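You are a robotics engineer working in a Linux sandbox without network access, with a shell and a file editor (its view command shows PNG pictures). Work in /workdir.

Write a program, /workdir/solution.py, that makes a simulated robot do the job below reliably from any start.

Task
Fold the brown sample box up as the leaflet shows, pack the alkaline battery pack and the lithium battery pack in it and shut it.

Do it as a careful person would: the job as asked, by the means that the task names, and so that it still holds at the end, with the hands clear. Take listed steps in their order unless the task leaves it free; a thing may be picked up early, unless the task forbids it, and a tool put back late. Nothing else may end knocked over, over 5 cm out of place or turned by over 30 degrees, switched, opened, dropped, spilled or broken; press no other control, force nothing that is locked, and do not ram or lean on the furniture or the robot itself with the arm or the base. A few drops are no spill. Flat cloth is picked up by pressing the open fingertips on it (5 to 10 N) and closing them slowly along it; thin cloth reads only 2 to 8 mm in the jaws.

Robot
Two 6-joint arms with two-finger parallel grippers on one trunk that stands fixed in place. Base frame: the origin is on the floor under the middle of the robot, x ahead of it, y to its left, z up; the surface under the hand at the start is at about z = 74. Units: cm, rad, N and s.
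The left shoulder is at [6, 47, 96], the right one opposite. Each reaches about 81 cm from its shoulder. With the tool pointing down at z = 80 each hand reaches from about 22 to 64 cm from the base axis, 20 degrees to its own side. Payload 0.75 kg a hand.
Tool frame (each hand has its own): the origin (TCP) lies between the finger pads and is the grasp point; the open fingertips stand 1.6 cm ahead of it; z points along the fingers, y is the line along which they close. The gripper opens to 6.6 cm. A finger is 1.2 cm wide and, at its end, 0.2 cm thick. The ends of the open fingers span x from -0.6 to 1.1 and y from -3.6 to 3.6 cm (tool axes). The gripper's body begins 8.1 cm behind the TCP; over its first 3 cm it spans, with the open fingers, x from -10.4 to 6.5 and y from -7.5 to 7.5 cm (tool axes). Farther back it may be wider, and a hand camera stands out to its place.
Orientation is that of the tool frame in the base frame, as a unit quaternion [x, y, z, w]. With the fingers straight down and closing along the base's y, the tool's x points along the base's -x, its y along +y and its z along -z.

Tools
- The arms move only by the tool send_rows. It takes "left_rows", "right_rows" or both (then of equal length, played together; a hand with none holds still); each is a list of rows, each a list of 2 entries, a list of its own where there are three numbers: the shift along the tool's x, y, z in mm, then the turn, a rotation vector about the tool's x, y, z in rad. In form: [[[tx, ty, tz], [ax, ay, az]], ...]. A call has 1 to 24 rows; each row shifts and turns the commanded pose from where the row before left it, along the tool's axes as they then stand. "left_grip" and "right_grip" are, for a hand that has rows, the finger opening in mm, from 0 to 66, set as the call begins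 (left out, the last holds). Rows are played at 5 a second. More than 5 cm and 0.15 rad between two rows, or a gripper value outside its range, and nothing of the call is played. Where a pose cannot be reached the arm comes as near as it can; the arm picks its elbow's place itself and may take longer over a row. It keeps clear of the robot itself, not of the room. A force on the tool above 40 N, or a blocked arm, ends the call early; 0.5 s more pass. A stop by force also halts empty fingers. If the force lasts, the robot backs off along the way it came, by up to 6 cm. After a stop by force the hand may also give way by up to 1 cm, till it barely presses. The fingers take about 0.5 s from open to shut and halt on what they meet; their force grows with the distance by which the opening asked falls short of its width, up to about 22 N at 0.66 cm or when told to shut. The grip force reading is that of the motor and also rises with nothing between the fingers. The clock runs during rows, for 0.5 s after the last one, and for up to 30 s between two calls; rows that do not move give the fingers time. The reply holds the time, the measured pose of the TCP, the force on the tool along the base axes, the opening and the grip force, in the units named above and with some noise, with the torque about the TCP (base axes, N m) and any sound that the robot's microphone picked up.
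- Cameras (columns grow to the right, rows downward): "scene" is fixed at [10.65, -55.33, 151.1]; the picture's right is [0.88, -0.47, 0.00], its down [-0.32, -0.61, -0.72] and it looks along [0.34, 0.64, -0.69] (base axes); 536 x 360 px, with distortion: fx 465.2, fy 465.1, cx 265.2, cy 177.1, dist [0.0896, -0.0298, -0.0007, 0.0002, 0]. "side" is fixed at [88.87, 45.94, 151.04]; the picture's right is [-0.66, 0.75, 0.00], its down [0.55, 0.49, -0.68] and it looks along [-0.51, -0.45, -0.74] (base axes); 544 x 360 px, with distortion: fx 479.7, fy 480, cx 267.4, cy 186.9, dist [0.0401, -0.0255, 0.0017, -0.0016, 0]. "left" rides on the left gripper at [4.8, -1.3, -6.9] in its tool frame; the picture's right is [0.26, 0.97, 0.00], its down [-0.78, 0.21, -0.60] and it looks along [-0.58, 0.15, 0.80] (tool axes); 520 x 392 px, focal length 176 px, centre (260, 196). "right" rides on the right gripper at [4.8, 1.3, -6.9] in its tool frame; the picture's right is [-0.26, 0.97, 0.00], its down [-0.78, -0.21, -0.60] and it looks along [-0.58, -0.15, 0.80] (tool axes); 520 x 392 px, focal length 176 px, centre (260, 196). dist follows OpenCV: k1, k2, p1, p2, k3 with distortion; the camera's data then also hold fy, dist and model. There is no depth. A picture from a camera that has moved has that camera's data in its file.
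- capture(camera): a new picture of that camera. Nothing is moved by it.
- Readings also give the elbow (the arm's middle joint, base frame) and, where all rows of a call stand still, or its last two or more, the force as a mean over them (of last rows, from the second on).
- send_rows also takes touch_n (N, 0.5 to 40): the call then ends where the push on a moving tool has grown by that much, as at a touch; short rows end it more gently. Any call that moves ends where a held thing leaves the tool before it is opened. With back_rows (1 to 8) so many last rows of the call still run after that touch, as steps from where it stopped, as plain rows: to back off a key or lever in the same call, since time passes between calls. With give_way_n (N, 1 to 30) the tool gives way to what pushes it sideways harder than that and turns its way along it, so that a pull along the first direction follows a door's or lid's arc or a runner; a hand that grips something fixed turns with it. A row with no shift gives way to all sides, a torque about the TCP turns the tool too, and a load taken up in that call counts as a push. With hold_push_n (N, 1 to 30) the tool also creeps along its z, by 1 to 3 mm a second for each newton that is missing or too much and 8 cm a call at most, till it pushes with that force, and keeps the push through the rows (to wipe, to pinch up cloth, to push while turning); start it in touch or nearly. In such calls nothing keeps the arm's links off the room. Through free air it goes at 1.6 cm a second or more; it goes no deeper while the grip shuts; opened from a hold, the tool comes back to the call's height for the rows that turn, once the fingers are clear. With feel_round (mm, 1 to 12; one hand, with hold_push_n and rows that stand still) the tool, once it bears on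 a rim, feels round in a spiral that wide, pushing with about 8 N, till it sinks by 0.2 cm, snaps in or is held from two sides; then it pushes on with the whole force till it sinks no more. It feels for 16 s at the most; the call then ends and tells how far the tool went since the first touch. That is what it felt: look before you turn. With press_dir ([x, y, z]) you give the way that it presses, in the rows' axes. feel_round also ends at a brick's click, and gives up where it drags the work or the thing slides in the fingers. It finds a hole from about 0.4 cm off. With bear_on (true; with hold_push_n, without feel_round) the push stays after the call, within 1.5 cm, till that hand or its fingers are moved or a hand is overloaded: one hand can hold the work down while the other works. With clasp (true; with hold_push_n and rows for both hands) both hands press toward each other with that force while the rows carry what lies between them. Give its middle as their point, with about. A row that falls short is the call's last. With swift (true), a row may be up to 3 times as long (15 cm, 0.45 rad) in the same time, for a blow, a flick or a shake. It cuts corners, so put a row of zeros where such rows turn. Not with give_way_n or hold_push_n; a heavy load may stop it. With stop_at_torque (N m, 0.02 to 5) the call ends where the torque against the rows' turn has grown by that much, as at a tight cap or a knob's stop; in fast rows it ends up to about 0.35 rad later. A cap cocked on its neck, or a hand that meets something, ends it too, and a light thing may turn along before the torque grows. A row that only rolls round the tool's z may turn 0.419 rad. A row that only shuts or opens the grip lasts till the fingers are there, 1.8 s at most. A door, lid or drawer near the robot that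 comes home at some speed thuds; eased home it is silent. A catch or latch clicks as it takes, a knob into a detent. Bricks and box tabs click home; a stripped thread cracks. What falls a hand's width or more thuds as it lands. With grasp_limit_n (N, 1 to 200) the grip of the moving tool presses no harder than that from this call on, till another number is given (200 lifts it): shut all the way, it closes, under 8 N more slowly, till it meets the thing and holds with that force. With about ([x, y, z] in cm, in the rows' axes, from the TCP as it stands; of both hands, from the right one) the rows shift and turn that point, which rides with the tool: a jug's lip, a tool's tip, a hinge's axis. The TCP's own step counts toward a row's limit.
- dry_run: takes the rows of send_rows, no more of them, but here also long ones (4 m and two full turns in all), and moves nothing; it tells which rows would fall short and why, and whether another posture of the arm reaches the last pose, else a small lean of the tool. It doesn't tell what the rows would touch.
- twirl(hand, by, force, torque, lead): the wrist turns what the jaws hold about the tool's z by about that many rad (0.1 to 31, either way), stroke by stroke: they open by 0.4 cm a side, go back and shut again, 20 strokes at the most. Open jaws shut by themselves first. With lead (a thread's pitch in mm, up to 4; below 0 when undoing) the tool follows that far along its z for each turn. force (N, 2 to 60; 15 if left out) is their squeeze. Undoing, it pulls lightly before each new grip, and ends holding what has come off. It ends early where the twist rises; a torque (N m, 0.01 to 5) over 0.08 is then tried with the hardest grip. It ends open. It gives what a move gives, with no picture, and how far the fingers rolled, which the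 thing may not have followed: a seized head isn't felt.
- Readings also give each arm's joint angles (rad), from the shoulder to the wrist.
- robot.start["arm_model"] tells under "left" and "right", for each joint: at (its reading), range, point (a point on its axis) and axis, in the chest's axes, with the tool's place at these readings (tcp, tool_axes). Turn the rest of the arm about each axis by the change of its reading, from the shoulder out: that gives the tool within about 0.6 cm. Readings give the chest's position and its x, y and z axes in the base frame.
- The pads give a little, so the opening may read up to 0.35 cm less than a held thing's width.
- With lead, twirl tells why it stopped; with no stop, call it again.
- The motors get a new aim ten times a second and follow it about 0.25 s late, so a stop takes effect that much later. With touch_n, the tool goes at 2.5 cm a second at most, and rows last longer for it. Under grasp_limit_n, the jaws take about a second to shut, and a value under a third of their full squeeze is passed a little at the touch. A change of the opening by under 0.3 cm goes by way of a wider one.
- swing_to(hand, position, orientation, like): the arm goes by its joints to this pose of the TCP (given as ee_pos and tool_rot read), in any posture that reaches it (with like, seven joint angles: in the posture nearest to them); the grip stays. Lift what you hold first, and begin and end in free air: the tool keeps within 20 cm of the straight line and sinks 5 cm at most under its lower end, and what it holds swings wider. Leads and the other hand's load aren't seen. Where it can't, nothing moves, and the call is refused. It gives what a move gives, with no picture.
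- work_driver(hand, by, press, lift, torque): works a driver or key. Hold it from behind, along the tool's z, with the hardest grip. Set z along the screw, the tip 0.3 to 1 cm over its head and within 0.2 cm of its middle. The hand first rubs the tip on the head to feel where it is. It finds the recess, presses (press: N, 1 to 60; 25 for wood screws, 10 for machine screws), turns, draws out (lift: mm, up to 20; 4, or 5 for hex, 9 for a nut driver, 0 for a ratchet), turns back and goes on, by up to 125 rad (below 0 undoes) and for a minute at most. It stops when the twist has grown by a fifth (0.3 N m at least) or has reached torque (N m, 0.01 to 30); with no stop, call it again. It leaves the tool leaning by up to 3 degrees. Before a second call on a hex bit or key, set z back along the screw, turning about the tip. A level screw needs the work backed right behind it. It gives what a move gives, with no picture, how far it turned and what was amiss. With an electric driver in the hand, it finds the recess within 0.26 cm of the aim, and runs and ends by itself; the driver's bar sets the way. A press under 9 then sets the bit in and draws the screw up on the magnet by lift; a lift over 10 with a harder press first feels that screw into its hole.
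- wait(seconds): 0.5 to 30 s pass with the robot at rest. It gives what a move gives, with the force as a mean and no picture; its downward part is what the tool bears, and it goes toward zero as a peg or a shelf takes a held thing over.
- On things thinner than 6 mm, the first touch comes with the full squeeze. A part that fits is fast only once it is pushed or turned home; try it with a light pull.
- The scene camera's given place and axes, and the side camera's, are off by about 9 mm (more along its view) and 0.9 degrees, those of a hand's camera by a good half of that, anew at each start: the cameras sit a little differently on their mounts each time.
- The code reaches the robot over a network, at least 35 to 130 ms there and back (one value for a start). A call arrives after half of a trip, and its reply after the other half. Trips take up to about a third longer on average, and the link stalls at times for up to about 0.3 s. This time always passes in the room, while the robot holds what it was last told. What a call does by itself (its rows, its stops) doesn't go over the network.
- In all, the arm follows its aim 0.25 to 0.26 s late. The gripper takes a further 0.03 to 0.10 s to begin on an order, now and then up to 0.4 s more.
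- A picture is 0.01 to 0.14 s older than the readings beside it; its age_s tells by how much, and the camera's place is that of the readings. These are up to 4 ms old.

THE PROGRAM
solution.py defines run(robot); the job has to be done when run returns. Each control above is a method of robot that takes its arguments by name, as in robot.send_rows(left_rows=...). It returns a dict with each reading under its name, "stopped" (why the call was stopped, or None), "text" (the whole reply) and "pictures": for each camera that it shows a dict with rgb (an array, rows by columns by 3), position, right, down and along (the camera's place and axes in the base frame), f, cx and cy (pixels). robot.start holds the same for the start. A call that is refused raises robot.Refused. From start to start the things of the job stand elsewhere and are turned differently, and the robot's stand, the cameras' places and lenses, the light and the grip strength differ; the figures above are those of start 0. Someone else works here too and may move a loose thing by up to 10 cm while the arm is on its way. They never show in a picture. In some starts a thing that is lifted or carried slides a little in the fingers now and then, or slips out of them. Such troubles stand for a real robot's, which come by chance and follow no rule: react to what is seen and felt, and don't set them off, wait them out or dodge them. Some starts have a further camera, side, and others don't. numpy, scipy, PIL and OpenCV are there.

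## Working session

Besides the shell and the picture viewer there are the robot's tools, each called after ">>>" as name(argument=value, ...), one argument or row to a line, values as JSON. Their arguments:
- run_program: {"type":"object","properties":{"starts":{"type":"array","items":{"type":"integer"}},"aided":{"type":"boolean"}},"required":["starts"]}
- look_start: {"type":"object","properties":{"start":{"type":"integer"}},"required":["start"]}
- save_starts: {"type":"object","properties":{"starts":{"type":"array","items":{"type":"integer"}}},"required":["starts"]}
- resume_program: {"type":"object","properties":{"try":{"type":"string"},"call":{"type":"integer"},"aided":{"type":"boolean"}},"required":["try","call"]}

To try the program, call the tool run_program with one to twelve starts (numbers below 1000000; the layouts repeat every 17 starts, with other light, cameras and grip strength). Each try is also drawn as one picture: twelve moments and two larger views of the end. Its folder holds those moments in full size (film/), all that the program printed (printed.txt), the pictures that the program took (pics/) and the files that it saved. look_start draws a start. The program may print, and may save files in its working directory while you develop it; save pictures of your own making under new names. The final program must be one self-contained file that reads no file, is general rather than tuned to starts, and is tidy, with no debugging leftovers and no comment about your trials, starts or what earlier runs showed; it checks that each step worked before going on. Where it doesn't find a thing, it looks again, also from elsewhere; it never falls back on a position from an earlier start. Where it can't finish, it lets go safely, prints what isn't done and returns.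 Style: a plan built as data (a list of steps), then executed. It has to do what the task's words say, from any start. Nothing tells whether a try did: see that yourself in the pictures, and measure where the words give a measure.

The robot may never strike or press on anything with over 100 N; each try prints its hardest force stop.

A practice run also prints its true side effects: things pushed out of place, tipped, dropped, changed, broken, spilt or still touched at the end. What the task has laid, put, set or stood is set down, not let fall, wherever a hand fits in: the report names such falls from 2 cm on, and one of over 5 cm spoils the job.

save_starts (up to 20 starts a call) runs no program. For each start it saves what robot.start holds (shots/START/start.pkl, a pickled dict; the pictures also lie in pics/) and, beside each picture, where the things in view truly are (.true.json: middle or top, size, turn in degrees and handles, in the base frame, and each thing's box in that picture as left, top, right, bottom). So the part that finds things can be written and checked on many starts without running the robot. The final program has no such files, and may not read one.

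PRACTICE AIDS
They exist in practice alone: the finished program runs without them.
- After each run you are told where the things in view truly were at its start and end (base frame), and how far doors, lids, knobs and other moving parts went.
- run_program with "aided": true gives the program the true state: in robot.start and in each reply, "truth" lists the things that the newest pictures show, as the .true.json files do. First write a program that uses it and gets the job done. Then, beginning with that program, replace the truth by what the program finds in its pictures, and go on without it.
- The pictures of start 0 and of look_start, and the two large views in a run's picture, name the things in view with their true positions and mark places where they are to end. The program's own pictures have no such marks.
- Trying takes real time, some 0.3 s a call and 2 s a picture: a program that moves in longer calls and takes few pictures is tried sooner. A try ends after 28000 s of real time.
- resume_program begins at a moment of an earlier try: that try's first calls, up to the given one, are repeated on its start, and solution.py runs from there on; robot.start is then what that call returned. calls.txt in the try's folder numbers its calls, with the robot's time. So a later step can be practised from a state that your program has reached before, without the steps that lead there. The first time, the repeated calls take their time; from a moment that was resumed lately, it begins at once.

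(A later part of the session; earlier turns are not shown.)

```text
truly, parts that move: brown sample box right back ear turns from 90 (shut) to 0 (open) degrees: 0 at the start, -57 to 154.6 on the way, 89.7 at the end; brown sample box back wall turns from 90 (shut) to 0 (open) degrees: -0 at the start, -0.1 to 90.7 on the way, 89.4 at the end; brown sample box right lid wing turns from 90 (shut) to 0 (open) degrees: 0 at the start, 0 to 148.6 on the way, 87.7 at the end; brown sample box right side turns from 90 (shut) to 0 (open) degrees: 0 at the start, 0 to 154 on the way, 89.3 at the end; brown sample box lid turns from 90 (shut) to 0 (open) degrees: -0 at the start, -13.5 to 93.3 on the way, 93.3 at the end; brown sample box right front ear turns from 90 (shut) to 0 (open) degrees: 0 at the start, -57.1 to 152.1 on the way, 89.4 at the end; brown sample box inner wall turns from 90 (shut) to 0 (open) degrees: 0 at the start, 0 to 104.6 on the way, 87.5 at the end; brown sample box left back ear turns from 90 (shut) to 0 (open) degrees: 0 at the start, -27.9 to 152.3 on the way, 89.4 at the end
DONE #553 t1134 37.7 2.6 -180 | F:89 T:91 I:88 B:89 L:93 P:87 s+:89 w+:88 e++:90 e+-:89 s-:89 w-:90 e-+:89 e--:89

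start 46: the program ran to its end; ended at 1269 s after 630 calls; force stops 0; side effects: none; picture: runs/053_start46/film.png
truly, at the start (base frame, cm): brown sample box middle [42.1, -7.4, 74.1], turned 150.0 degrees; alkaline battery pack middle [33.9, 17.1, 74.9], turned 36.0 degrees; brown sample box inside top [42.0, -7.6, 74.3], turned 150.0 degrees; lithium battery pack middle [49.0, 21.0, 74.9], turned 166.0 degrees; brown sample box right back ear middle [28.7, -10.7, 74.1], turned to 0.0 degrees (shut 90.0, open 0.0); brown sample box back wall middle [37.3, -15.7, 74.1], turned to -0.0 degrees (shut 90.0, open 0.0); brown sample box right side middle [33.4, -2.4, 74.1], turned to 0.0 degrees (shut 90.0, open 0.0); brown sample box right lid wing middle [24.9, -19.2, 74.1], turned to 0.0 degrees (shut 90.0, open 0.0); brown sample box lid middle [32.9, -23.5, 74.1], turned to 0.0 degrees (shut 90.0, open 0.0); brown sample box left back ear middle [46.0, -20.6, 74.1], turned to 0.0 degrees (shut 90.0, open 0.0); brown sample box right front ear middle [38.2, 5.9, 74.1], turned to 0.0 degrees (shut 90.0, open 0.0); brown sample box left side middle [50.8, -12.4, 74.1], turned to 0.0 degrees (shut 90.0, open 0.0); brown sample box front wall middle [46.9, 0.8, 74.1], turned to -0.0 degrees (shut 90.0, open 0.0); brown sample box left lid wing middle [40.6, -28.3, 74.1], turned to 0.0 degrees (shut 90.0, open 0.0); brown sample box wall top middle [47.9, 2.7, 74.1], turned to 0.0 degrees (shut 90.0, open 0.0); brown sample box lid flap middle [28.6, -30.9, 74.1], turned to 0.0 degrees (shut 90.0, open 0.0)
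truly, at the end (base frame, cm): brown sample box inside top [38.5, 1.9, 74.3], turned 180.0 degrees; brown sample box wall top middle [38.6, 9.4, 77.8], turned to 93.5 degrees (shut 90.0, open 0.0); brown sample box lid flap middle [38.6, 8.6, 76.6], turned to 85.2 degrees (shut 90.0, open 0.0); brown sample box front wall middle [38.6, 9.8, 76.0], turned to 89.2 degrees (shut 90.0, open 0.0); brown sample box inner wall middle [38.6, 9.0, 76.0], turned to 85.4 degrees (shut 90.0, open 0.0); brown sample box back wall middle [38.5, -5.7, 76.0], turned to 85.7 degrees (shut 90.0, open 0.0); brown sample box lid middle [38.5, 1.3, 77.9], turned to 93.4 degrees (shut 90.0, open 0.0); brown sample box right lid wing middle [30.8, 1.6, 76.6], turned to 87.8 degrees (shut 90.0, open 0.0); brown sample box left lid wing middle [46.3, 1.5, 76.6], turned to 88.4 degrees (shut 90.0, open 0.0); brown sample box right side middle [30.4, 2.1, 76.0], turned to 90.6 degrees (shut 90.0, open 0.0); brown sample box left side middle [46.7, 2.0, 76.0], turned to 90.2 degrees (shut 90.0, open 0.0); box leaflet middle [69.4, -6.4, 87.3], turned -89.0 degrees; yellow t-shirt middle [61.5, 41.9, 75.1], its own corners (two of the hem, then the upper outer ends) [[73.5, 44.3, 75.3], [73.3, 37.8, 74.9], [64.7, 34.9, 74.9], [64.8, 49.2, 75.1]], the middle of its top edge [74.0, 42.2, 74.8], 27% lying open
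truly, parts that move: brown sample box right back ear turns from 90 (shut) to 0 (open) degrees: 0 at the start, -74.8 to 155.5 on the way, 89.2 at the end; brown sample box back wall turns from 90 (shut) to 0 (open) degrees: -0 at the start, -0.1 to 91 on the way, 85.7 at the end; brown sample box right side turns from 90 (shut) to 0 (open) degrees: 0 at the start, 0 to 159.3 on the way, 90.6 at the end; brown sample box right lid wing turns from 90 (shut) to 0 (open) degrees: 0 at the start, 0 to 149.3 on the way, 87.8 at the end; brown sample box lid turns from 90 (shut) to 0 (open) degrees: 0 at the start, -8.3 to 93.4 on the way, 93.4 at the end; brown sample box left back ear turns from 90 (shut) to 0 (open) degrees: 0 at the start, -31.4 to 158.4 on the way, 89.2 at the end; brown sample box right front ear turns from 90 (shut) to 0 (open) degrees: 0 at the start, -74.8 to 159.6 on the way, 89.5 at the end; brown sample box left side turns from 90 (shut) to 0 (open) degrees: 0 at the start, -1.7 to 147.4 on the way, 90.2 at the end
lift the far side off the table: a move was refused: 66.10000000000001 is not a number from 0 to 66
DONE #625 t1265 38.5 2.1 180 | F:89 T:94 I:85 B:86 L:93 P:85 s+:91 w+:88 e++:89 e+-:90 s-:90 w-:88 e-+:89 e--:89

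start 47: the program ran to its end; ended at 1104 s after 548 calls; force stops 0; side effects: none; picture: runs/053_start47/film.png
truly, at the start (base frame, cm): brown sample box middle [46.1, -11.6, 74.1], turned -177.0 degrees; alkaline battery pack middle [32.9, 20.4, 74.9], turned -158.0 degrees; brown sample box inside top [46.1, -11.8, 74.3], turned -177.0 degrees; lithium battery pack middle [49.7, 18.4, 74.9], turned 37.0 degrees; brown sample box right side middle [36.1, -12.1, 74.1], turned to 0.0 degrees (shut 90.0, open 0.0); brown sample box right back ear middle [36.6, -21.5, 74.1], turned to 0.0 degrees (shut 90.0, open 0.0); brown sample box right front ear middle [35.7, -2.5, 74.1], turned to 0.0 degrees (shut 90.0, open 0.0); brown sample box back wall middle [46.6, -21.1, 74.1], turned to -0.0 degrees (shut 90.0, open 0.0); brown sample box front wall middle [45.7, -2.1, 74.1], turned to -0.0 degrees (shut 90.0, open 0.0); brown sample box wall top middle [45.6, 0.1, 74.1], turned to 0.0 degrees (shut 90.0, open 0.0); brown sample box right lid wing middle [37.9, -30.8, 74.1], turned to 0.0 degrees (shut 90.0, open 0.0); brown sample box inner wall middle [45.5, 2.3, 74.1], turned to 0.0 degrees (shut 90.0, open 0.0); brown sample box lid middle [47.0, -30.1, 74.1], turned to -0.0 degrees (shut 90.0, open 0.0); brown sample box left side middle [56.1, -11.1, 74.1], turned to 0.0 degrees (shut 90.0, open 0.0); brown sample box left back ear middle [56.5, -20.6, 74.1], turned to 0.0 degrees (shut 90.0, open 0.0); brown sample box left front ear middle [55.7, -1.5, 74.1], turned to 0.0 degrees (shut 90.0, open 0.0)
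truly, at the end (base frame, cm): brown sample box inside top [38.8, 2.3, 74.3], turned 179.0 degrees; brown sample box wall top middle [38.9, 9.9, 77.8], turned to 92.7 degrees (shut 90.0, open 0.0); brown sample box front wall middle [38.9, 10.2, 76.0], turned to 89.2 degrees (shut 90.0, open 0.0); brown sample box inner wall middle [38.8, 9.5, 76.0], turned to 86.2 degrees (shut 90.0, open 0.0); brown sample box lid flap middle [38.8, 9.1, 75.7], turned to 85.1 degrees (shut 90.0, open 0.0); brown sample box back wall middle [38.7, -5.2, 76.0], turned to 88.1 degrees (shut 90.0, open 0.0); brown sample box lid middle [38.7, 1.9, 77.5], turned to 94.6 degrees (shut 90.0, open 0.0); brown sample box right side middle [30.6, 2.6, 76.0], turned to 89.9 degrees (shut 90.0, open 0.0); brown sample box left side middle [46.9, 2.4, 76.0], turned to 89.4 degrees (shut 90.0, open 0.0); brown sample box right lid wing middle [31.0, 2.2, 76.1], turned to 87.9 degrees (shut 90.0, open 0.0); brown sample box left lid wing middle [46.5, 2.0, 76.1], turned to 88.9 degrees (shut 90.0, open 0.0); box leaflet middle [69.9, -3.5, 87.3], turned -92.0 degrees; yellow t-shirt middle [61.5, 41.9, 75.1], its own corners (two of the hem, then the upper outer ends) [[73.5, 44.3, 75.3], [73.3, 37.8, 74.9], [64.7, 34.9, 74.9], [64.8, 49.2, 75.1]], the middle of its top edge [74.0, 42.2, 74.8], 27% lying open
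truly, parts that move: brown sample box right side turns from 90 (shut) to 0 (open) degrees: 0 at the start, 0 to 157.3 on the way, 89.9 at the end; brown sample box right back ear turns from 90 (shut) to 0 (open) degrees: 0 at the start, -68.1 to 157 on the way, 91.6 at the end; brown sample box right front ear turns from 90 (shut) to 0 (open) degrees: 0 at the start, -68.1 to 154.1 on the way, 89.5 at the end; brown sample box back wall turns from 90 (shut) to 0 (open) degrees: -0 at the start, -0.9 to 90.9 on the way, 88.1 at the end; brown sample box front wall turns from 90 (shut) to 0 (open) degrees: -0 at the start, -0.2 to 90.9 on the way, 89.2 at the end; brown sample box wall top turns from 90 (shut) to 0 (open) degrees: 0 at the start, 0 to 98.6 on the way, 92.7 at the end; brown sample box right lid wing turns from 90 (shut) to 0 (open) degrees: 0 at the start, 0 to 149.1 on the way, 87.9 at the end; brown sample box inner wall turns from 90 (shut) to 0 (open) degrees: 0 at the start, 0 to 110.6 on the way, 86.2 at the end
DONE #544 t1099 38.8 2.5 179 | F:89 T:93 I:86 B:88 L:95 P:85 s+:90 w+:88 e++:92 e+-:90 s-:89 w-:89 e-+:90 e--:89

start 48: the program ran to its end; ended at 1183 s after 582 calls; force stops 0; side effects: none; picture: runs/053_start48/film.png
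truly, at the start (base frame, cm): brown sample box middle [43.9, -6.1, 74.1], turned -163.0 degrees; alkaline battery pack middle [42.9, 31.2, 74.9], turned -132.0 degrees; brown sample box inside top [43.9, -6.2, 74.3], turned -163.0 degrees; lithium battery pack middle [38.2, 16.3, 74.9], turned -77.0 degrees; brown sample box right front ear middle [31.5, 0.1, 74.1], turned to 0.0 degrees (shut 90.0, open 0.0); brown sample box right side middle [34.3, -9.1, 74.1], turned to 0.0 degrees (shut 90.0, open 0.0); brown sample box front wall middle [41.0, 3.0, 74.1], turned to -0.0 degrees (shut 90.0, open 0.0); brown sample box wall top middle [40.4, 5.1, 74.1], turned to 0.0 degrees (shut 90.0, open 0.0); brown sample box right back ear middle [37.2, -18.1, 74.1], turned to 0.0 degrees (shut 90.0, open 0.0); brown sample box inner wall middle [39.7, 7.2, 74.1], turned to 0.0 degrees (shut 90.0, open 0.0); brown sample box back wall middle [46.7, -15.2, 74.1], turned to -0.0 degrees (shut 90.0, open 0.0); brown sample box left front ear middle [50.5, 6.1, 74.1], turned to 0.0 degrees (shut 90.0, open 0.0); brown sample box right lid wing middle [40.9, -26.7, 74.1], turned to 0.0 degrees (shut 90.0, open 0.0); brown sample box left side middle [53.4, -3.1, 74.1], turned to 0.0 degrees (shut 90.0, open 0.0); yellow t-shirt middle [66.5, 41.9, 75.1], its own corners (two of the hem, then the upper outer ends) [[78.5, 44.3, 75.3], [78.3, 37.8, 74.9], [69.7, 34.9, 74.9], [69.8, 49.2, 75.1]], the middle of its top edge [79.0, 42.2, 74.8], 27% lying open; brown sample box lid middle [49.4, -23.7, 74.1], turned to -0.0 degrees (shut 90.0, open 0.0)
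truly, at the end (base frame, cm): brown sample box inside top [37.4, 1.5, 74.3], turned -177.0 degrees; brown sample box wall top middle [37.0, 9.0, 77.8], turned to 93.4 degrees (shut 90.0, open 0.0); brown sample box front wall middle [37.0, 9.3, 76.0], turned to 89.2 degrees (shut 90.0, open 0.0); brown sample box inner wall middle [37.1, 8.6, 76.0], turned to 85.5 degrees (shut 90.0, open 0.0); brown sample box lid flap middle [37.1, 8.2, 75.7], turned to 82.6 degrees (shut 90.0, open 0.0); brown sample box back wall middle [37.8, -6.1, 76.0], turned to 86.2 degrees (shut 90.0, open 0.0); brown sample box lid middle [37.5, 0.9, 77.5], turned to 96.4 degrees (shut 90.0, open 0.0); brown sample box left side middle [45.6, 2.1, 76.0], turned to 89.7 degrees (shut 90.0, open 0.0); brown sample box right side middle [29.3, 1.3, 76.0], turned to 90.2 degrees (shut 90.0, open 0.0); brown sample box left lid wing middle [45.2, 1.5, 76.1], turned to 88.0 degrees (shut 90.0, open 0.0); brown sample box right lid wing middle [29.7, 0.7, 76.1], turned to 87.9 degrees (shut 90.0, open 0.0); box leaflet middle [73.1, -13.4, 87.3], turned -92.0 degrees; yellow t-shirt middle [66.5, 41.9, 75.1], its own corners (two of the hem, then the upper outer ends) [[78.5, 44.3, 75.3], [78.3, 37.8, 74.9], [69.7, 34.9, 74.9], [69.8, 49.2, 75.1]], the middle of its top edge [79.0, 42.2, 74.8], 27% lying open
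truly, parts that move: brown sample box right front ear turns from 90 (shut) to 0 (open) degrees: 0 at the start, -61.5 to 150.7 on the way, 89.5 at the end; brown sample box right side turns from 90 (shut) to 0 (open) degrees: 0 at the start, 0 to 155.3 on the way, 90.2 at the end; brown sample box front wall turns from 90 (shut) to 0 (open) degrees: -0 at the start, -0.2 to 90.7 on the way, 89.2 at the end; brown sample box wall top turns from 90 (shut) to 0 (open) degrees: 0 at the start, 0 to 97.9 on the way, 93.4 at the end; brown sample box right back ear turns from 90 (shut) to 0 (open) degrees: 0 at the start, -61.5 to 156 on the way, 89.2 at the end; brown sample box inner wall turns from 90 (shut) to 0 (open) degrees: 0 at the start, 0 to 108.5 on the way, 85.5 at the end; brown sample box back wall turns from 90 (shut) to 0 (open) degrees: -0 at the start, -0.7 to 90.7 on the way, 86.2 at the end; brown sample box left front ear turns from 90 (shut) to 0 (open) degrees: 0 at the start, -41.6 to 152.4 on the way, 89.4 at the end
DONE #578 t1180 37.4 1.7 -177 | F:89 T:93 I:86 B:86 L:96 P:83 s+:90 w+:88 e++:89 e+-:90 s-:90 w-:88 e-+:89 e--:89

start 50: the program ran to its end; ended at 1112 s after 562 calls; force stops 0; side effects: none; picture: runs/053_start50/film.png
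truly, at the start (base frame, cm): brown sample box middle [29.9, -16.1, 74.1], turned -156.0 degrees; alkaline battery pack middle [30.7, 16.3, 74.9], turned 172.0 degrees; brown sample box inside top [30.0, -16.3, 74.3], turned -156.0 degrees; lithium battery pack middle [50.9, 7.9, 74.9], turned 136.0 degrees; box leaflet middle [59.5, -20.6, 87.3], turned -91.0 degrees; brown sample box left lid wing middle [45.8, -29.6, 74.1], turned to 0.0 degrees (shut 90.0, open 0.0); brown sample box lid middle [37.4, -33.0, 74.1], turned to -0.0 degrees (shut 90.0, open 0.0); brown sample box lid flap middle [40.9, -40.9, 74.1], turned to 0.0 degrees (shut 90.0, open 0.0); brown sample box left back ear middle [42.8, -20.7, 74.1], turned to 0.0 degrees (shut 90.0, open 0.0); brown sample box left front ear middle [35.2, -3.3, 74.1], turned to 0.0 degrees (shut 90.0, open 0.0); brown sample box back wall middle [33.8, -24.8, 74.1], turned to -0.0 degrees (shut 90.0, open 0.0); brown sample box inner wall middle [24.3, -3.4, 74.1], turned to 0.0 degrees (shut 90.0, open 0.0); brown sample box right lid wing middle [29.2, -37.0, 74.1], turned to 0.0 degrees (shut 90.0, open 0.0); brown sample box wall top middle [25.2, -5.4, 74.1], turned to 0.0 degrees (shut 90.0, open 0.0); brown sample box front wall middle [26.0, -7.4, 74.1], turned to -0.0 degrees (shut 90.0, open 0.0); brown sample box left side middle [39.1, -12.1, 74.1], turned to 0.0 degrees (shut 90.0, open 0.0)
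truly, at the end (base frame, cm): brown sample box inside top [38.0, 1.5, 74.3], turned 180.0 degrees; brown sample box wall top middle [38.0, 9.0, 77.8], turned to 93.1 degrees (shut 90.0, open 0.0); brown sample box front wall middle [38.0, 9.3, 76.0], turned to 89.2 degrees (shut 90.0, open 0.0); brown sample box lid flap middle [38.0, 8.1, 76.2], turned to 84.4 degrees (shut 90.0, open 0.0); brown sample box inner wall middle [38.0, 8.6, 76.0], turned to 85.8 degrees (shut 90.0, open 0.0); brown sample box back wall middle [38.0, -6.2, 76.0], turned to 86.2 degrees (shut 90.0, open 0.0); brown sample box lid middle [38.0, 0.9, 77.7], turned to 94.6 degrees (shut 90.0, open 0.0); brown sample box left lid wing middle [45.7, 1.1, 76.4], turned to 89.0 degrees (shut 90.0, open 0.0); brown sample box left side middle [46.2, 1.6, 76.0], turned to 89.5 degrees (shut 90.0, open 0.0); brown sample box right lid wing middle [30.3, 1.1, 76.4], turned to 88.6 degrees (shut 90.0, open 0.0); brown sample box right side middle [29.9, 1.7, 76.0], turned to 90.0 degrees (shut 90.0, open 0.0); box leaflet middle [63.3, -19.2, 87.3], turned -89.0 degrees; yellow t-shirt middle [51.5, 31.9, 75.1], its own corners (two of the hem, then the upper outer ends) [[63.5, 34.3, 75.3], [63.3, 27.8, 74.9], [54.7, 24.9, 74.9], [54.8, 39.2, 75.1]], the middle of its top edge [64.0, 32.2, 74.8], 27% lying open; vacuum head leaflet middle [82.3, -17.9, 87.3], turned -89.0 degrees; backup pack leaflet middle [82.1, 25.2, 87.3], turned -90.0 degrees
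truly, parts that move: brown sample box left lid wing turns from 90 (shut) to 0 (open) degrees: 0 at the start, 0 to 150.9 on the way, 89 at the end; brown sample box lid turns from 90 (shut) to 0 (open) degrees: -0 at the start, -7.8 to 94.7 on the way, 94.6 at the end; brown sample box lid flap turns from 90 (shut) to 0 (open) degrees: 0 at the start, -42.7 to 117 on the way, 84.4 at the end; brown sample box left back ear turns from 90 (shut) to 0 (open) degrees: 0 at the start, -30.4 to 162.4 on the way, 90.2 at the end; brown sample box left front ear turns from 90 (shut) to 0 (open) degrees: 0 at the start, -30.4 to 152.4 on the way, 89.4 at the end; brown sample box back wall turns from 90 (shut) to 0 (open) degrees: -0 at the start, -0.1 to 90.9 on the way, 86.2 at the end; brown sample box inner wall turns from 90 (shut) to 0 (open) degrees: 0 at the start, 0 to 108.9 on the way, 85.8 at the end; brown sample box right lid wing turns from 90 (shut) to 0 (open) degrees: 0 at the start, 0 to 150.1 on the way, 88.6 at the end
DONE #558 t1108 38.0 1.6 180 | F:89 T:93 I:86 B:86 L:95 P:84 s+:90 w+:89 e++:90 e+-:90 s-:90 w-:89 e-+:90 e--:89
```

```bash
cd /workdir/dev; ls; wc -l [a-z]_*.py; cat st.sh; ls ../runs | tail -30
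```

```text
a_geom.py
an8.py
an9.py
b_arm.py
build.sh
c_world.py
clear.py
d_fit.py
devlib.py
e_move.py
ev.py
fr.py
g_hands.py
gw.py
h_steps.py
hg.py
i_packs.py
j_plan.py
l2.sh
lg.sh
m1.py
m2.py
mkmark.py
mock.py
mont.py
o1.py
o2.py
o3.py
old
ov.py
rec.py
st.sh
sub.py
t1.py
t2.py
t3.py
t4.py
t5.py
t6.py
t7.py
tw.py
x10.py
x11.py
x12.py
x8.py
xlib.py
  147 a_geom.py
   53 b_arm.py
  194 c_world.py
  313 d_fit.py
  179 e_move.py
  213 g_hands.py
  469 h_steps.py
  213 i_packs.py
  137 j_plan.py
 1918 total
#!/bin/bash
# st.sh RUN_START step [maxlines]: the log of one step
awk -v s=$2 '/^STEP/{on=($2==s)} on' /workdir/runs/$1*/log.txt | grep -v 'stops so far\|joints allow' | sed -E 's/ e[+-][+-]:-?[0-9]+//g; s/ t[0-9]+ / /' | cut -c1-${W:-130} | head -${3:-40}
045_start6
046_start6
047_start6
048_start6
049_start15
049_start8
050_start17
050_start19
050_start21
050_start22
050_start24
050_start25
050_start27
050_start28
050_start32
050_start33
051_start0
052_start27
053_start34
053_start35
053_start36
053_start37
053_start38
053_start39
053_start40
053_start43
053_start46
053_start47
053_start48
053_start50
```

```bash
cd /workdir/dev; cat j_plan.py i_packs.py
```

```text
# ---------------------------------------------------------------- the job

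class Job(Packing):

    def survey(self):
        """Learn how the hand cameras sit, and find the box and the packs; from other places too if need be."""
        rig, world, calibrated = self.rig, self.world, set()
        views = [View(camera, rig.robot.start["pictures"][camera], rig.joints, rig.widths) for camera in (*world.fixed, *HANDS)]
        for hand in HANDS:
            rig.swing(hand, rig.tool(hand))
        for x, y in ((40, 22), (34, 14), (46, 30), (None, None)):
            calibrated |= {view.camera for view in views[-2:] if view.camera not in calibrated and calibrate_mount(world, view)}
            if (len(calibrated) == 2 or x is None) and find_box(world, views, np.radians(np.arange(0, 360, 4.0))):
                break
            if x is None:
                raise Failed("the box is not to be seen")
            self.lookout("left", x, y)
            self.lookout("right", x, -y)
            views = self.all_views()
        self.share_out()
        self.measure_room()
        for colour in SLOT:
            place = find_pack(world, views, colour)
            if place is None:
                self.search_pack(colour)
            else:
                world.packs[colour] = place

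    def make_way(self):
        """Take the right hand out of the left one's way."""
        self.lookout("right", 38, -28)

    def release(self):
        """Set down what the left hand carries, and take both hands off the box."""
        if self.rig.carrying and self.has_pack():
            self.lower(0)
            self.let_off()
        self.rig.carrying = False
        self.let_go()

    def recover(self):
        """After a move that went wrong: let go, and see where everything is now."""
        self.release()
        for hand in HANDS:
            self.rig.swing(hand, self.rig.tool(hand))
        yaws = self.world.part("box")[5] + np.radians(np.arange(-60, 61, 4.0))
        for x, y in ((40, 16), (34, 24), (46, 12)):
            self.lookout("left", x, y)
            self.lookout("right", x, -y)
            views = self.all_views()
            if self.take_in(views[::-1], self.outcomes((1, 0.75, 0.5, 0.25, 0)), 4.0) or find_box(self.world, views, yaws):
                break
        else:
            raise Failed("the box is not to be seen")
        self.hoped = {}
        for colour in () if self.lid_down() else SLOT:
            place = find_pack(self.world, views, colour)
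            if place is not None and np.linalg.norm(gap(place, self.world.packs[colour])[:2]) > 2:
                self.world.packs[colour] = place
                self.world.stowed.pop(colour, None)


class Step:
    """One line of the plan: what to do, as (method, *arguments), and the check that tells that it is done.

    After an attempt that did not do it, the plan is taken up again so many steps back."""

    def __init__(self, words, action, check, attempts=4, back=0):
        self.words, self.action, self.check, self.attempts, self.back = words, action, check, attempts, back


def make_plan():
    def side(s):
        return "near" if s == NEAR else "far"

    plan = [Step("move the packs out of the way", (Job.park,), (Job.both_parked,), 7),
            Step("draw the blank within reach", (Job.bring,), (Job.lies_at_bench,), 5)]
    plan += [Step(f"lift the {side(s)} side off the table", (Job.loosen, s), (Job.stands, 12, ("side", s)), 5) for s in (NEAR, FAR)]
    plan += [Step(f"fold the {side(s)} side up", (Job.stand_up, s), (Job.stands, 79, ("side", s))) for s in (FAR, NEAR)]
    plan += [Step(f"turn the {side(s)} {'front' if e == FRONT else 'back'} ear in", (Job.turn_ear, s, e),
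                  (Job.stands, 75, ("ear", s, e))) for s, e in ((NEAR, FRONT), (NEAR, BACK), (FAR, BACK), (FAR, FRONT))]
    plan += [Step(f"set the {side(s)} side upright", (Job.square_side, s), (Job.stands, 82, ("side", s))) for s in (NEAR, FAR)]
    plan += [Step("lift the front wall off the table", (Job.lever_up, FRONT), (Job.stands, 12, "front")),
             Step("fold the front wall up", (Job.raise_front,), (Job.front_raised,), back=1),
             Step("crease the front wall's top", (Job.crimp_top,), (Job.stands, 45, "top", "inner")),
             Step("fold the front wall up again", (Job.set_front,), (Job.stands, 40, "front")),
             Step("roll the inner wall over the ears till its tabs click", (Job.lock_front,), (Job.front_locked,), back=6),
             Step("lift the lid off the table", (Job.lever_up, BACK), (Job.lid_lifted,)),
             Step("fold the back wall up with the lid", (Job.raise_back,), (Job.stands, 30, "back", "lid"), back=1),
             Step("press the front wall's roll down square", (Job.press_roll,), (Job.roll_seated,), back=3)]
    plan += [Step(f"fold the {side(s)} wing in", (Job.twist_wing, s), (Job.stands, 82, ("wing", s))) for s in (NEAR, FAR)]
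    plan += [Step("fold the flap", (Job.crimp_flap,), (Job.stands, 55, "flap")),
             Step("pack the alkaline battery pack", (Job.pack_in, ALKALINE), (Job.packed, ALKALINE), 6),
             Step("pack the lithium battery pack", (Job.pack_in, LITHIUM), (Job.packed, LITHIUM), 6),
             Step("shut the lid and tuck its flap in", (Job.shut,), (Job.lid_down,), back=5),
             Step("press the lid home", (Job.shut_tight,), (Job.lid_home,), 4, back=1)]
    return plan


def execute(job, plan, todo):
    """Work through the plan; todo always lists the steps that are still to be done."""
    attempts, index = [0] * len(plan), 0
    while index < len(plan):
        step, todo[:] = plan[index], [step.words for step in plan[index:]]
        job.attempt = attempts[index]
        if step.check[0](job, *step.check[1:]):
            index += 1
            continue
        if attempts[index] == step.attempts:
            raise Failed(f"{step.attempts} attempts were in vain")
        attempts[index] += 1
        try:
            step.action[0](job, *step.action[1:])
        except Failed as trouble:
            print(f"{step.words}: {trouble}")
            job.recover()
        if not step.check[0](job, *step.check[1:]):
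            index -= step.back
    todo.clear()


def run(robot):
    job, plan = Job(Rig(robot)), make_plan()
    todo = [step.words for step in plan]
    try:
        job.survey()
        job.make_way()
        execute(job, plan, todo)
        print("The box is folded, packed and shut.")
    except Failed as trouble:
        print(f"Stopped: {trouble}. Not done: {'; '.join(todo)}.")
        try:
            job.release()
        except Failed as trouble:
            print(f"The hands could not be taken clear: {trouble}.")


# ---------------------------------------------------------------- the packs

ALKALINE, LITHIUM = "red", "blue"
SLOT = {ALKALINE: NEAR, LITHIUM: FAR}
GRIP_HEIGHT, LIFT = 0.7, 2.6


class Packing(Folding):
    """The packs lie on the left, so the left hand moves them."""

    def lookout(self, hand, x, y):
        """Bring a hand high over the table, with its camera looking down."""
        stance = Stance(-np.sign(y) * EY, 25)
        self.follow(hand, *self.rise(hand, 14), Aim(stance.tool_at(np.array([x, y, TABLE_Z + 20])), 4.0, by_joints=True), width=6.6)

    def search_pack(self, colour):
        """Look for a pack with all cameras, from one place after another."""
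        for x, y in ((40, 22), (40, 5), (50, 25), (33, 36)):
            self.lookout("left", x, y)
            place = find_pack(self.world, self.all_views(), colour)
            if place is not None:
                self.world.packs[colour] = place
                return
        raise Failed(f"the {colour} pack is not to be seen")

    def see_pack(self, colour):
        """Measure a pack from the hand above it. Tells whether it was seen."""
        view = self.rig.view("left")
        for guess in (lambda: self.world.packs[colour], lambda: find_pack(self.world, [view], colour)):
            place = guess()
            for spreads in ([1.5, 1.5, 0.5, 0.04, 0.1, 0.25], [0.4, 0.4, 0.3, 0.04, 0.1, 0.08]):
                place = None if place is None else fit_pack(self.world, view, colour, place, spreads)
            if place is not None:
                self.world.packs[colour] = place
                return True
        return False

    def grip_on(self, pack, side, lean):
        """The tool pose that grips a pack across its middle, with the camera toward one of its ends."""
        stance = Stance(side * pack[:3, 0] * [1, 1, 0], lean)
        return stance.tool_at(pack[:3, 3] + (GRIP_HEIGHT - PACK[2] / 2) * EZ)

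    def choose_grip(self, pack, goal):
        """The least leaning grip that reaches both places, as (side, lean, the goal turned to suit), or None."""
        arm, ways = self.rig.arms["left"], []
        for lean in (0, 15, -15):
            for side in (1, -1):
                for end in (goal, goal @ pose(rot=turn(np.pi * EZ))):
                    tools = [self.grip_on(place, side, lean) for place in (pack, end)]
                    if all(arm.at_ease(tool) for tool in tools):
                        rolls = [arm.posture(tool)[0][5] for tool in tools]
                        ways.append((abs(rolls[1] - rolls[0]) + 0.2 * max(np.abs(rolls)), side, lean, end))
            if ways and min(way[0] for way in ways) < 2.8:
                return min(ways, key=lambda way: way[0])[1:]
        return None

    def draw_nearer(self, colour):
        """Drag a pack that is out of reach toward the shoulder with a fingertip."""
        top = self.world.packs[colour][:3, 3] + PACK[2] / 2 * EZ
        shift = 8 * unit((np.array([30, 17, 0]) - top) * [1, 1, 0])
        self.follow("left", *self.rise("left", 9), self.touch("left", top + 7 * EZ, 4.0, by_joints=True), width=0)
        if self.see_pack(colour):
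            top = self.world.packs[colour][:3, 3] + PACK[2] / 2 * EZ
            self.follow("left", self.touch("left", top + EZ, 2.0), self.touch("left", top, 0.5, -8 * EZ),
                        self.touch("left", top + shift, 1.5, 0.5 * shift - 8 * EZ))
        self.search_pack(colour)

    def take(self, colour, goal):
        """Come down on a pack by stages, looking at each, and grip it. Gives the goal as it suits the grip."""
        height = None
        for _ in range(10):
            pack = self.world.packs[colour]
            if height is None:
                if (way := self.choose_grip(pack, goal)) is None:
                    self.draw_nearer(colour)
                    continue
                (side, lean, end), height = way, 7.0
                self.follow("left", *self.rise("left", 9), Aim(self.grip_on(pack, side, lean) @ pose(-9 * EZ), 4.0, by_joints=True))
            self.follow("left", Aim(self.grip_on(pack, side, lean) @ pose(-height * EZ), 2.0), width=6.6, free=True)
            if not self.see_pack(colour):
                self.search_pack(colour)
            miss = gap(pack, self.world.packs[colour])
            if np.linalg.norm(miss[:2]) > 2.5 or abs(miss[5]) > 0.35 or self.rig.tool("left")[2, 3] > TABLE_Z + 18:
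                height = None
            elif height > 3 or np.linalg.norm(miss[:2]) > 0.8:
                height = 2.8
            else:
                grip = Aim(self.grip_on(self.world.packs[colour], side, lean), 1.0)
                self.follow("left", grip)
                self.follow("left", *[grip] * 4, width=0)
                if not self.has_pack():
                    raise Failed(f"the fingers have missed the {colour} pack")
                return end
        raise Failed(f"the {colour} pack cannot be gripped")

    def has_pack(self):
        return abs(self.rig.widths["left"] - PACK[1]) < 0.6

    def lift(self, colour):
        """Raise the gripped pack off the table. The fingers have drawn it into their middle."""
        tool, pack = self.rig.tool("left"), self.world.packs[colour]
        x = unit(np.cross(tool[:3, 1], EZ))
        x *= np.sign(x @ pack[:3, 0])
        centre = pack[:3, 3] - tool[:3, 1] * (tool[:3, 1] @ (pack[:3, 3] - tool[:3, 3]))
        pack = pose(centre, np.column_stack([x, np.cross(EZ, x), EZ]))
        self.rig.carrying, self.held = True, inverse(tool) @ pack
        self.carry(colour, pose(LIFT * EZ) @ pack)

    def carry(self, colour, *places):
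        """Take the pack through these places, and see how it then sits in the fingers."""
        self.follow("left", *[Aim(place @ inverse(self.held), 2.5, 2.5 * EZ) for place in places])
        if not self.has_pack():
            raise Failed(f"the {colour} pack has slipped out")
        tool = self.rig.tool("left")
        seen = fit_pack(self.world, self.rig.view("left"), colour, tool @ self.held, [0.8, 0.1, 0.3, 0.02, 0.1, 0.02])
        self.held = self.held if seen is None else inverse(tool) @ seen
        self.world.packs[colour] = tool @ self.held

    def lower(self, level):
        """Lower the pack by steps till it bears. Tells whether that is at about this level."""
        start, free = self.rig.tool("left"), []
        height = apply(start @ self.held, PACK_CORNERS)[:, 2].min() - TABLE_Z - level
        for rest in [*np.linspace(max(height, 0.9), 0.9, int(max(height, 0) / 1.2) + 2)[1:], *np.arange(0.4, -2, -0.3)]:
            self.follow("left", Aim(pose((rest - height) * EZ) @ start, 0.6, 1.5 * EZ))
            rest, push = height + self.rig.tool("left")[2, 3] - start[2, 3], self.rig.reply["left_ft_force"][2]
            if rest < -0.4 or len(free) > 1 and push > max(free) + (4 if rest < 0.5 else 11):
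                break
            if len(free) < 2 or rest > 0.5 and push < max(free) + 2:
                free.append(push)
        return rest < 0.8

    def let_off(self):
        """Open the fingers a little and draw them up, clear of the pack. Gives the pack's place."""
        self.rig.carrying, tool = False, self.rig.tool("left")
        self.follow("left", *[Aim(tool)] * 3, Aim(tool @ pose(-2 * EZ), 0.7), Aim(tool @ pose(-4.5 * EZ), 1.5), width=5.6)
        self.follow("left", Aim(tool @ pose(-7.5 * EZ)), width=6.6)
        return tool @ self.held

    def leave(self, colour):
        self.world.packs[colour] = self.let_off()
        if not self.see_pack(colour):
            self.search_pack(colour)

    def parking_line(self):
        """From here on to the left the table is not needed for the box."""
        return apply(self.bench(BENCH), EDGE_POINTS)[:, 1].max() + 12

    def parked(self, colour):
        x, y, _ = self.world.packs[colour][:3, 3]
        return abs(x - 33.5) < 4 and y > self.parking_line() - 2 and abs(self.world.packs[colour][1, 0]) < 0.35

    def park(self):
        """Move the nearest pack that is in the way to a free place beside the bench."""
        packs = self.world.packs
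        colour, other = sorted(packs, key=lambda colour: (self.parked(colour), packs[colour][0, 3]))
        goals = [pose((33.5, self.parking_line() + y, TABLE_Z + PACK[2] / 2)) for y in (0, 4, 8, 12)]
        goals = goals if self.parked(other) else goals[2:] + goals[1::-1]
        rim = apply(packs[other], np.linspace(PACK_CORNERS[:4], np.roll(PACK_CORNERS[:4], 1, 0), 5)).reshape(-1, 3)
        goal = max(goals, key=lambda goal: min((np.abs(rim - goal[:3, 3]) - PACK / 2)[:, :2].max(1).min(), 2.3))
        goal = self.take(colour, goal)
        self.lift(colour)
        self.carry(colour, pose(LIFT * EZ) @ goal)
        self.lower(0)
        self.leave(colour)

    def both_parked(self):
        return all(self.parked(colour) for colour in SLOT)

    def packed(self, colour):
        return colour in self.world.stowed

    def lies_in_box(self, colour):
        corners = apply(inverse(self.world.box()) @ self.world.packs[colour], PACK_CORNERS)
        across = corners @ (SLOT[colour] * self.near)
        return (-0.3 < across.min() and across.max() < 6.8 and -5.9 < corners[:, 1].min() and corners[:, 1].max() < 6.6
                and corners[:, 2].max() < CARD + PACK[2] + 0.9)

    def pack_in(self, colour):
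        """Carry a pack into its half of the box, no higher than the card under its way needs."""
        slot, coming = 3.15 * SLOT[colour] * self.near + 0.3 * EY, -self.inward["left"]

        def over(distance, height):
            return self.world.box() @ pose(slot + distance * coming + (height + PACK[2] / 2) * EZ, turn(yaw * EZ))

        def clear(distance):
            poses = panel_poses(self.world.angles())
            card = np.vstack([apply(poses[name], EDGE_POINTS[EDGE_PANEL == i]) for i, name in enumerate(NAMES)])
            under = (np.abs(card - slot - distance * coming)[:, :2] < [3.5, 8.5]).all(1)
            return over(distance, card[under, 2].max(initial=LIFT) + 0.7)

        self.stand_aside("right", 30 if self.stern == "right" else -16, 20)
        yaw = np.pi / 2
        goal = self.take(colour, over(0, CARD))
        yaw = rotvec_of((inverse(self.world.box()) @ goal)[:3, :3])[2]
        self.lift(colour)
        start = min((apply(inverse(self.world.box()), self.world.packs[colour][:3, 3]) - slot) @ coming,
                    15 if self.bow == "left" else 34)
        rise = clear(start)[2, 3] - self.world.packs[colour][2, 3]
        self.carry(colour, pose(rise * EZ) @ self.world.packs[colour], clear(start))
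        self.look("left")
        self.carry(colour, *[clear(distance) for distance in np.linspace(start, 0, int(abs(start) / 2.5) + 2)])
        for _ in range(3):
            self.look("left")
            self.carry(colour, clear(0))
            if self.lower(CARD):
                break
            self.carry(colour, clear(0))
        self.leave(colour)
        self.look("left")
        if self.lies_in_box(colour):
            self.world.stowed[colour] = inverse(self.world.box()) @ self.world.packs[colour]
```

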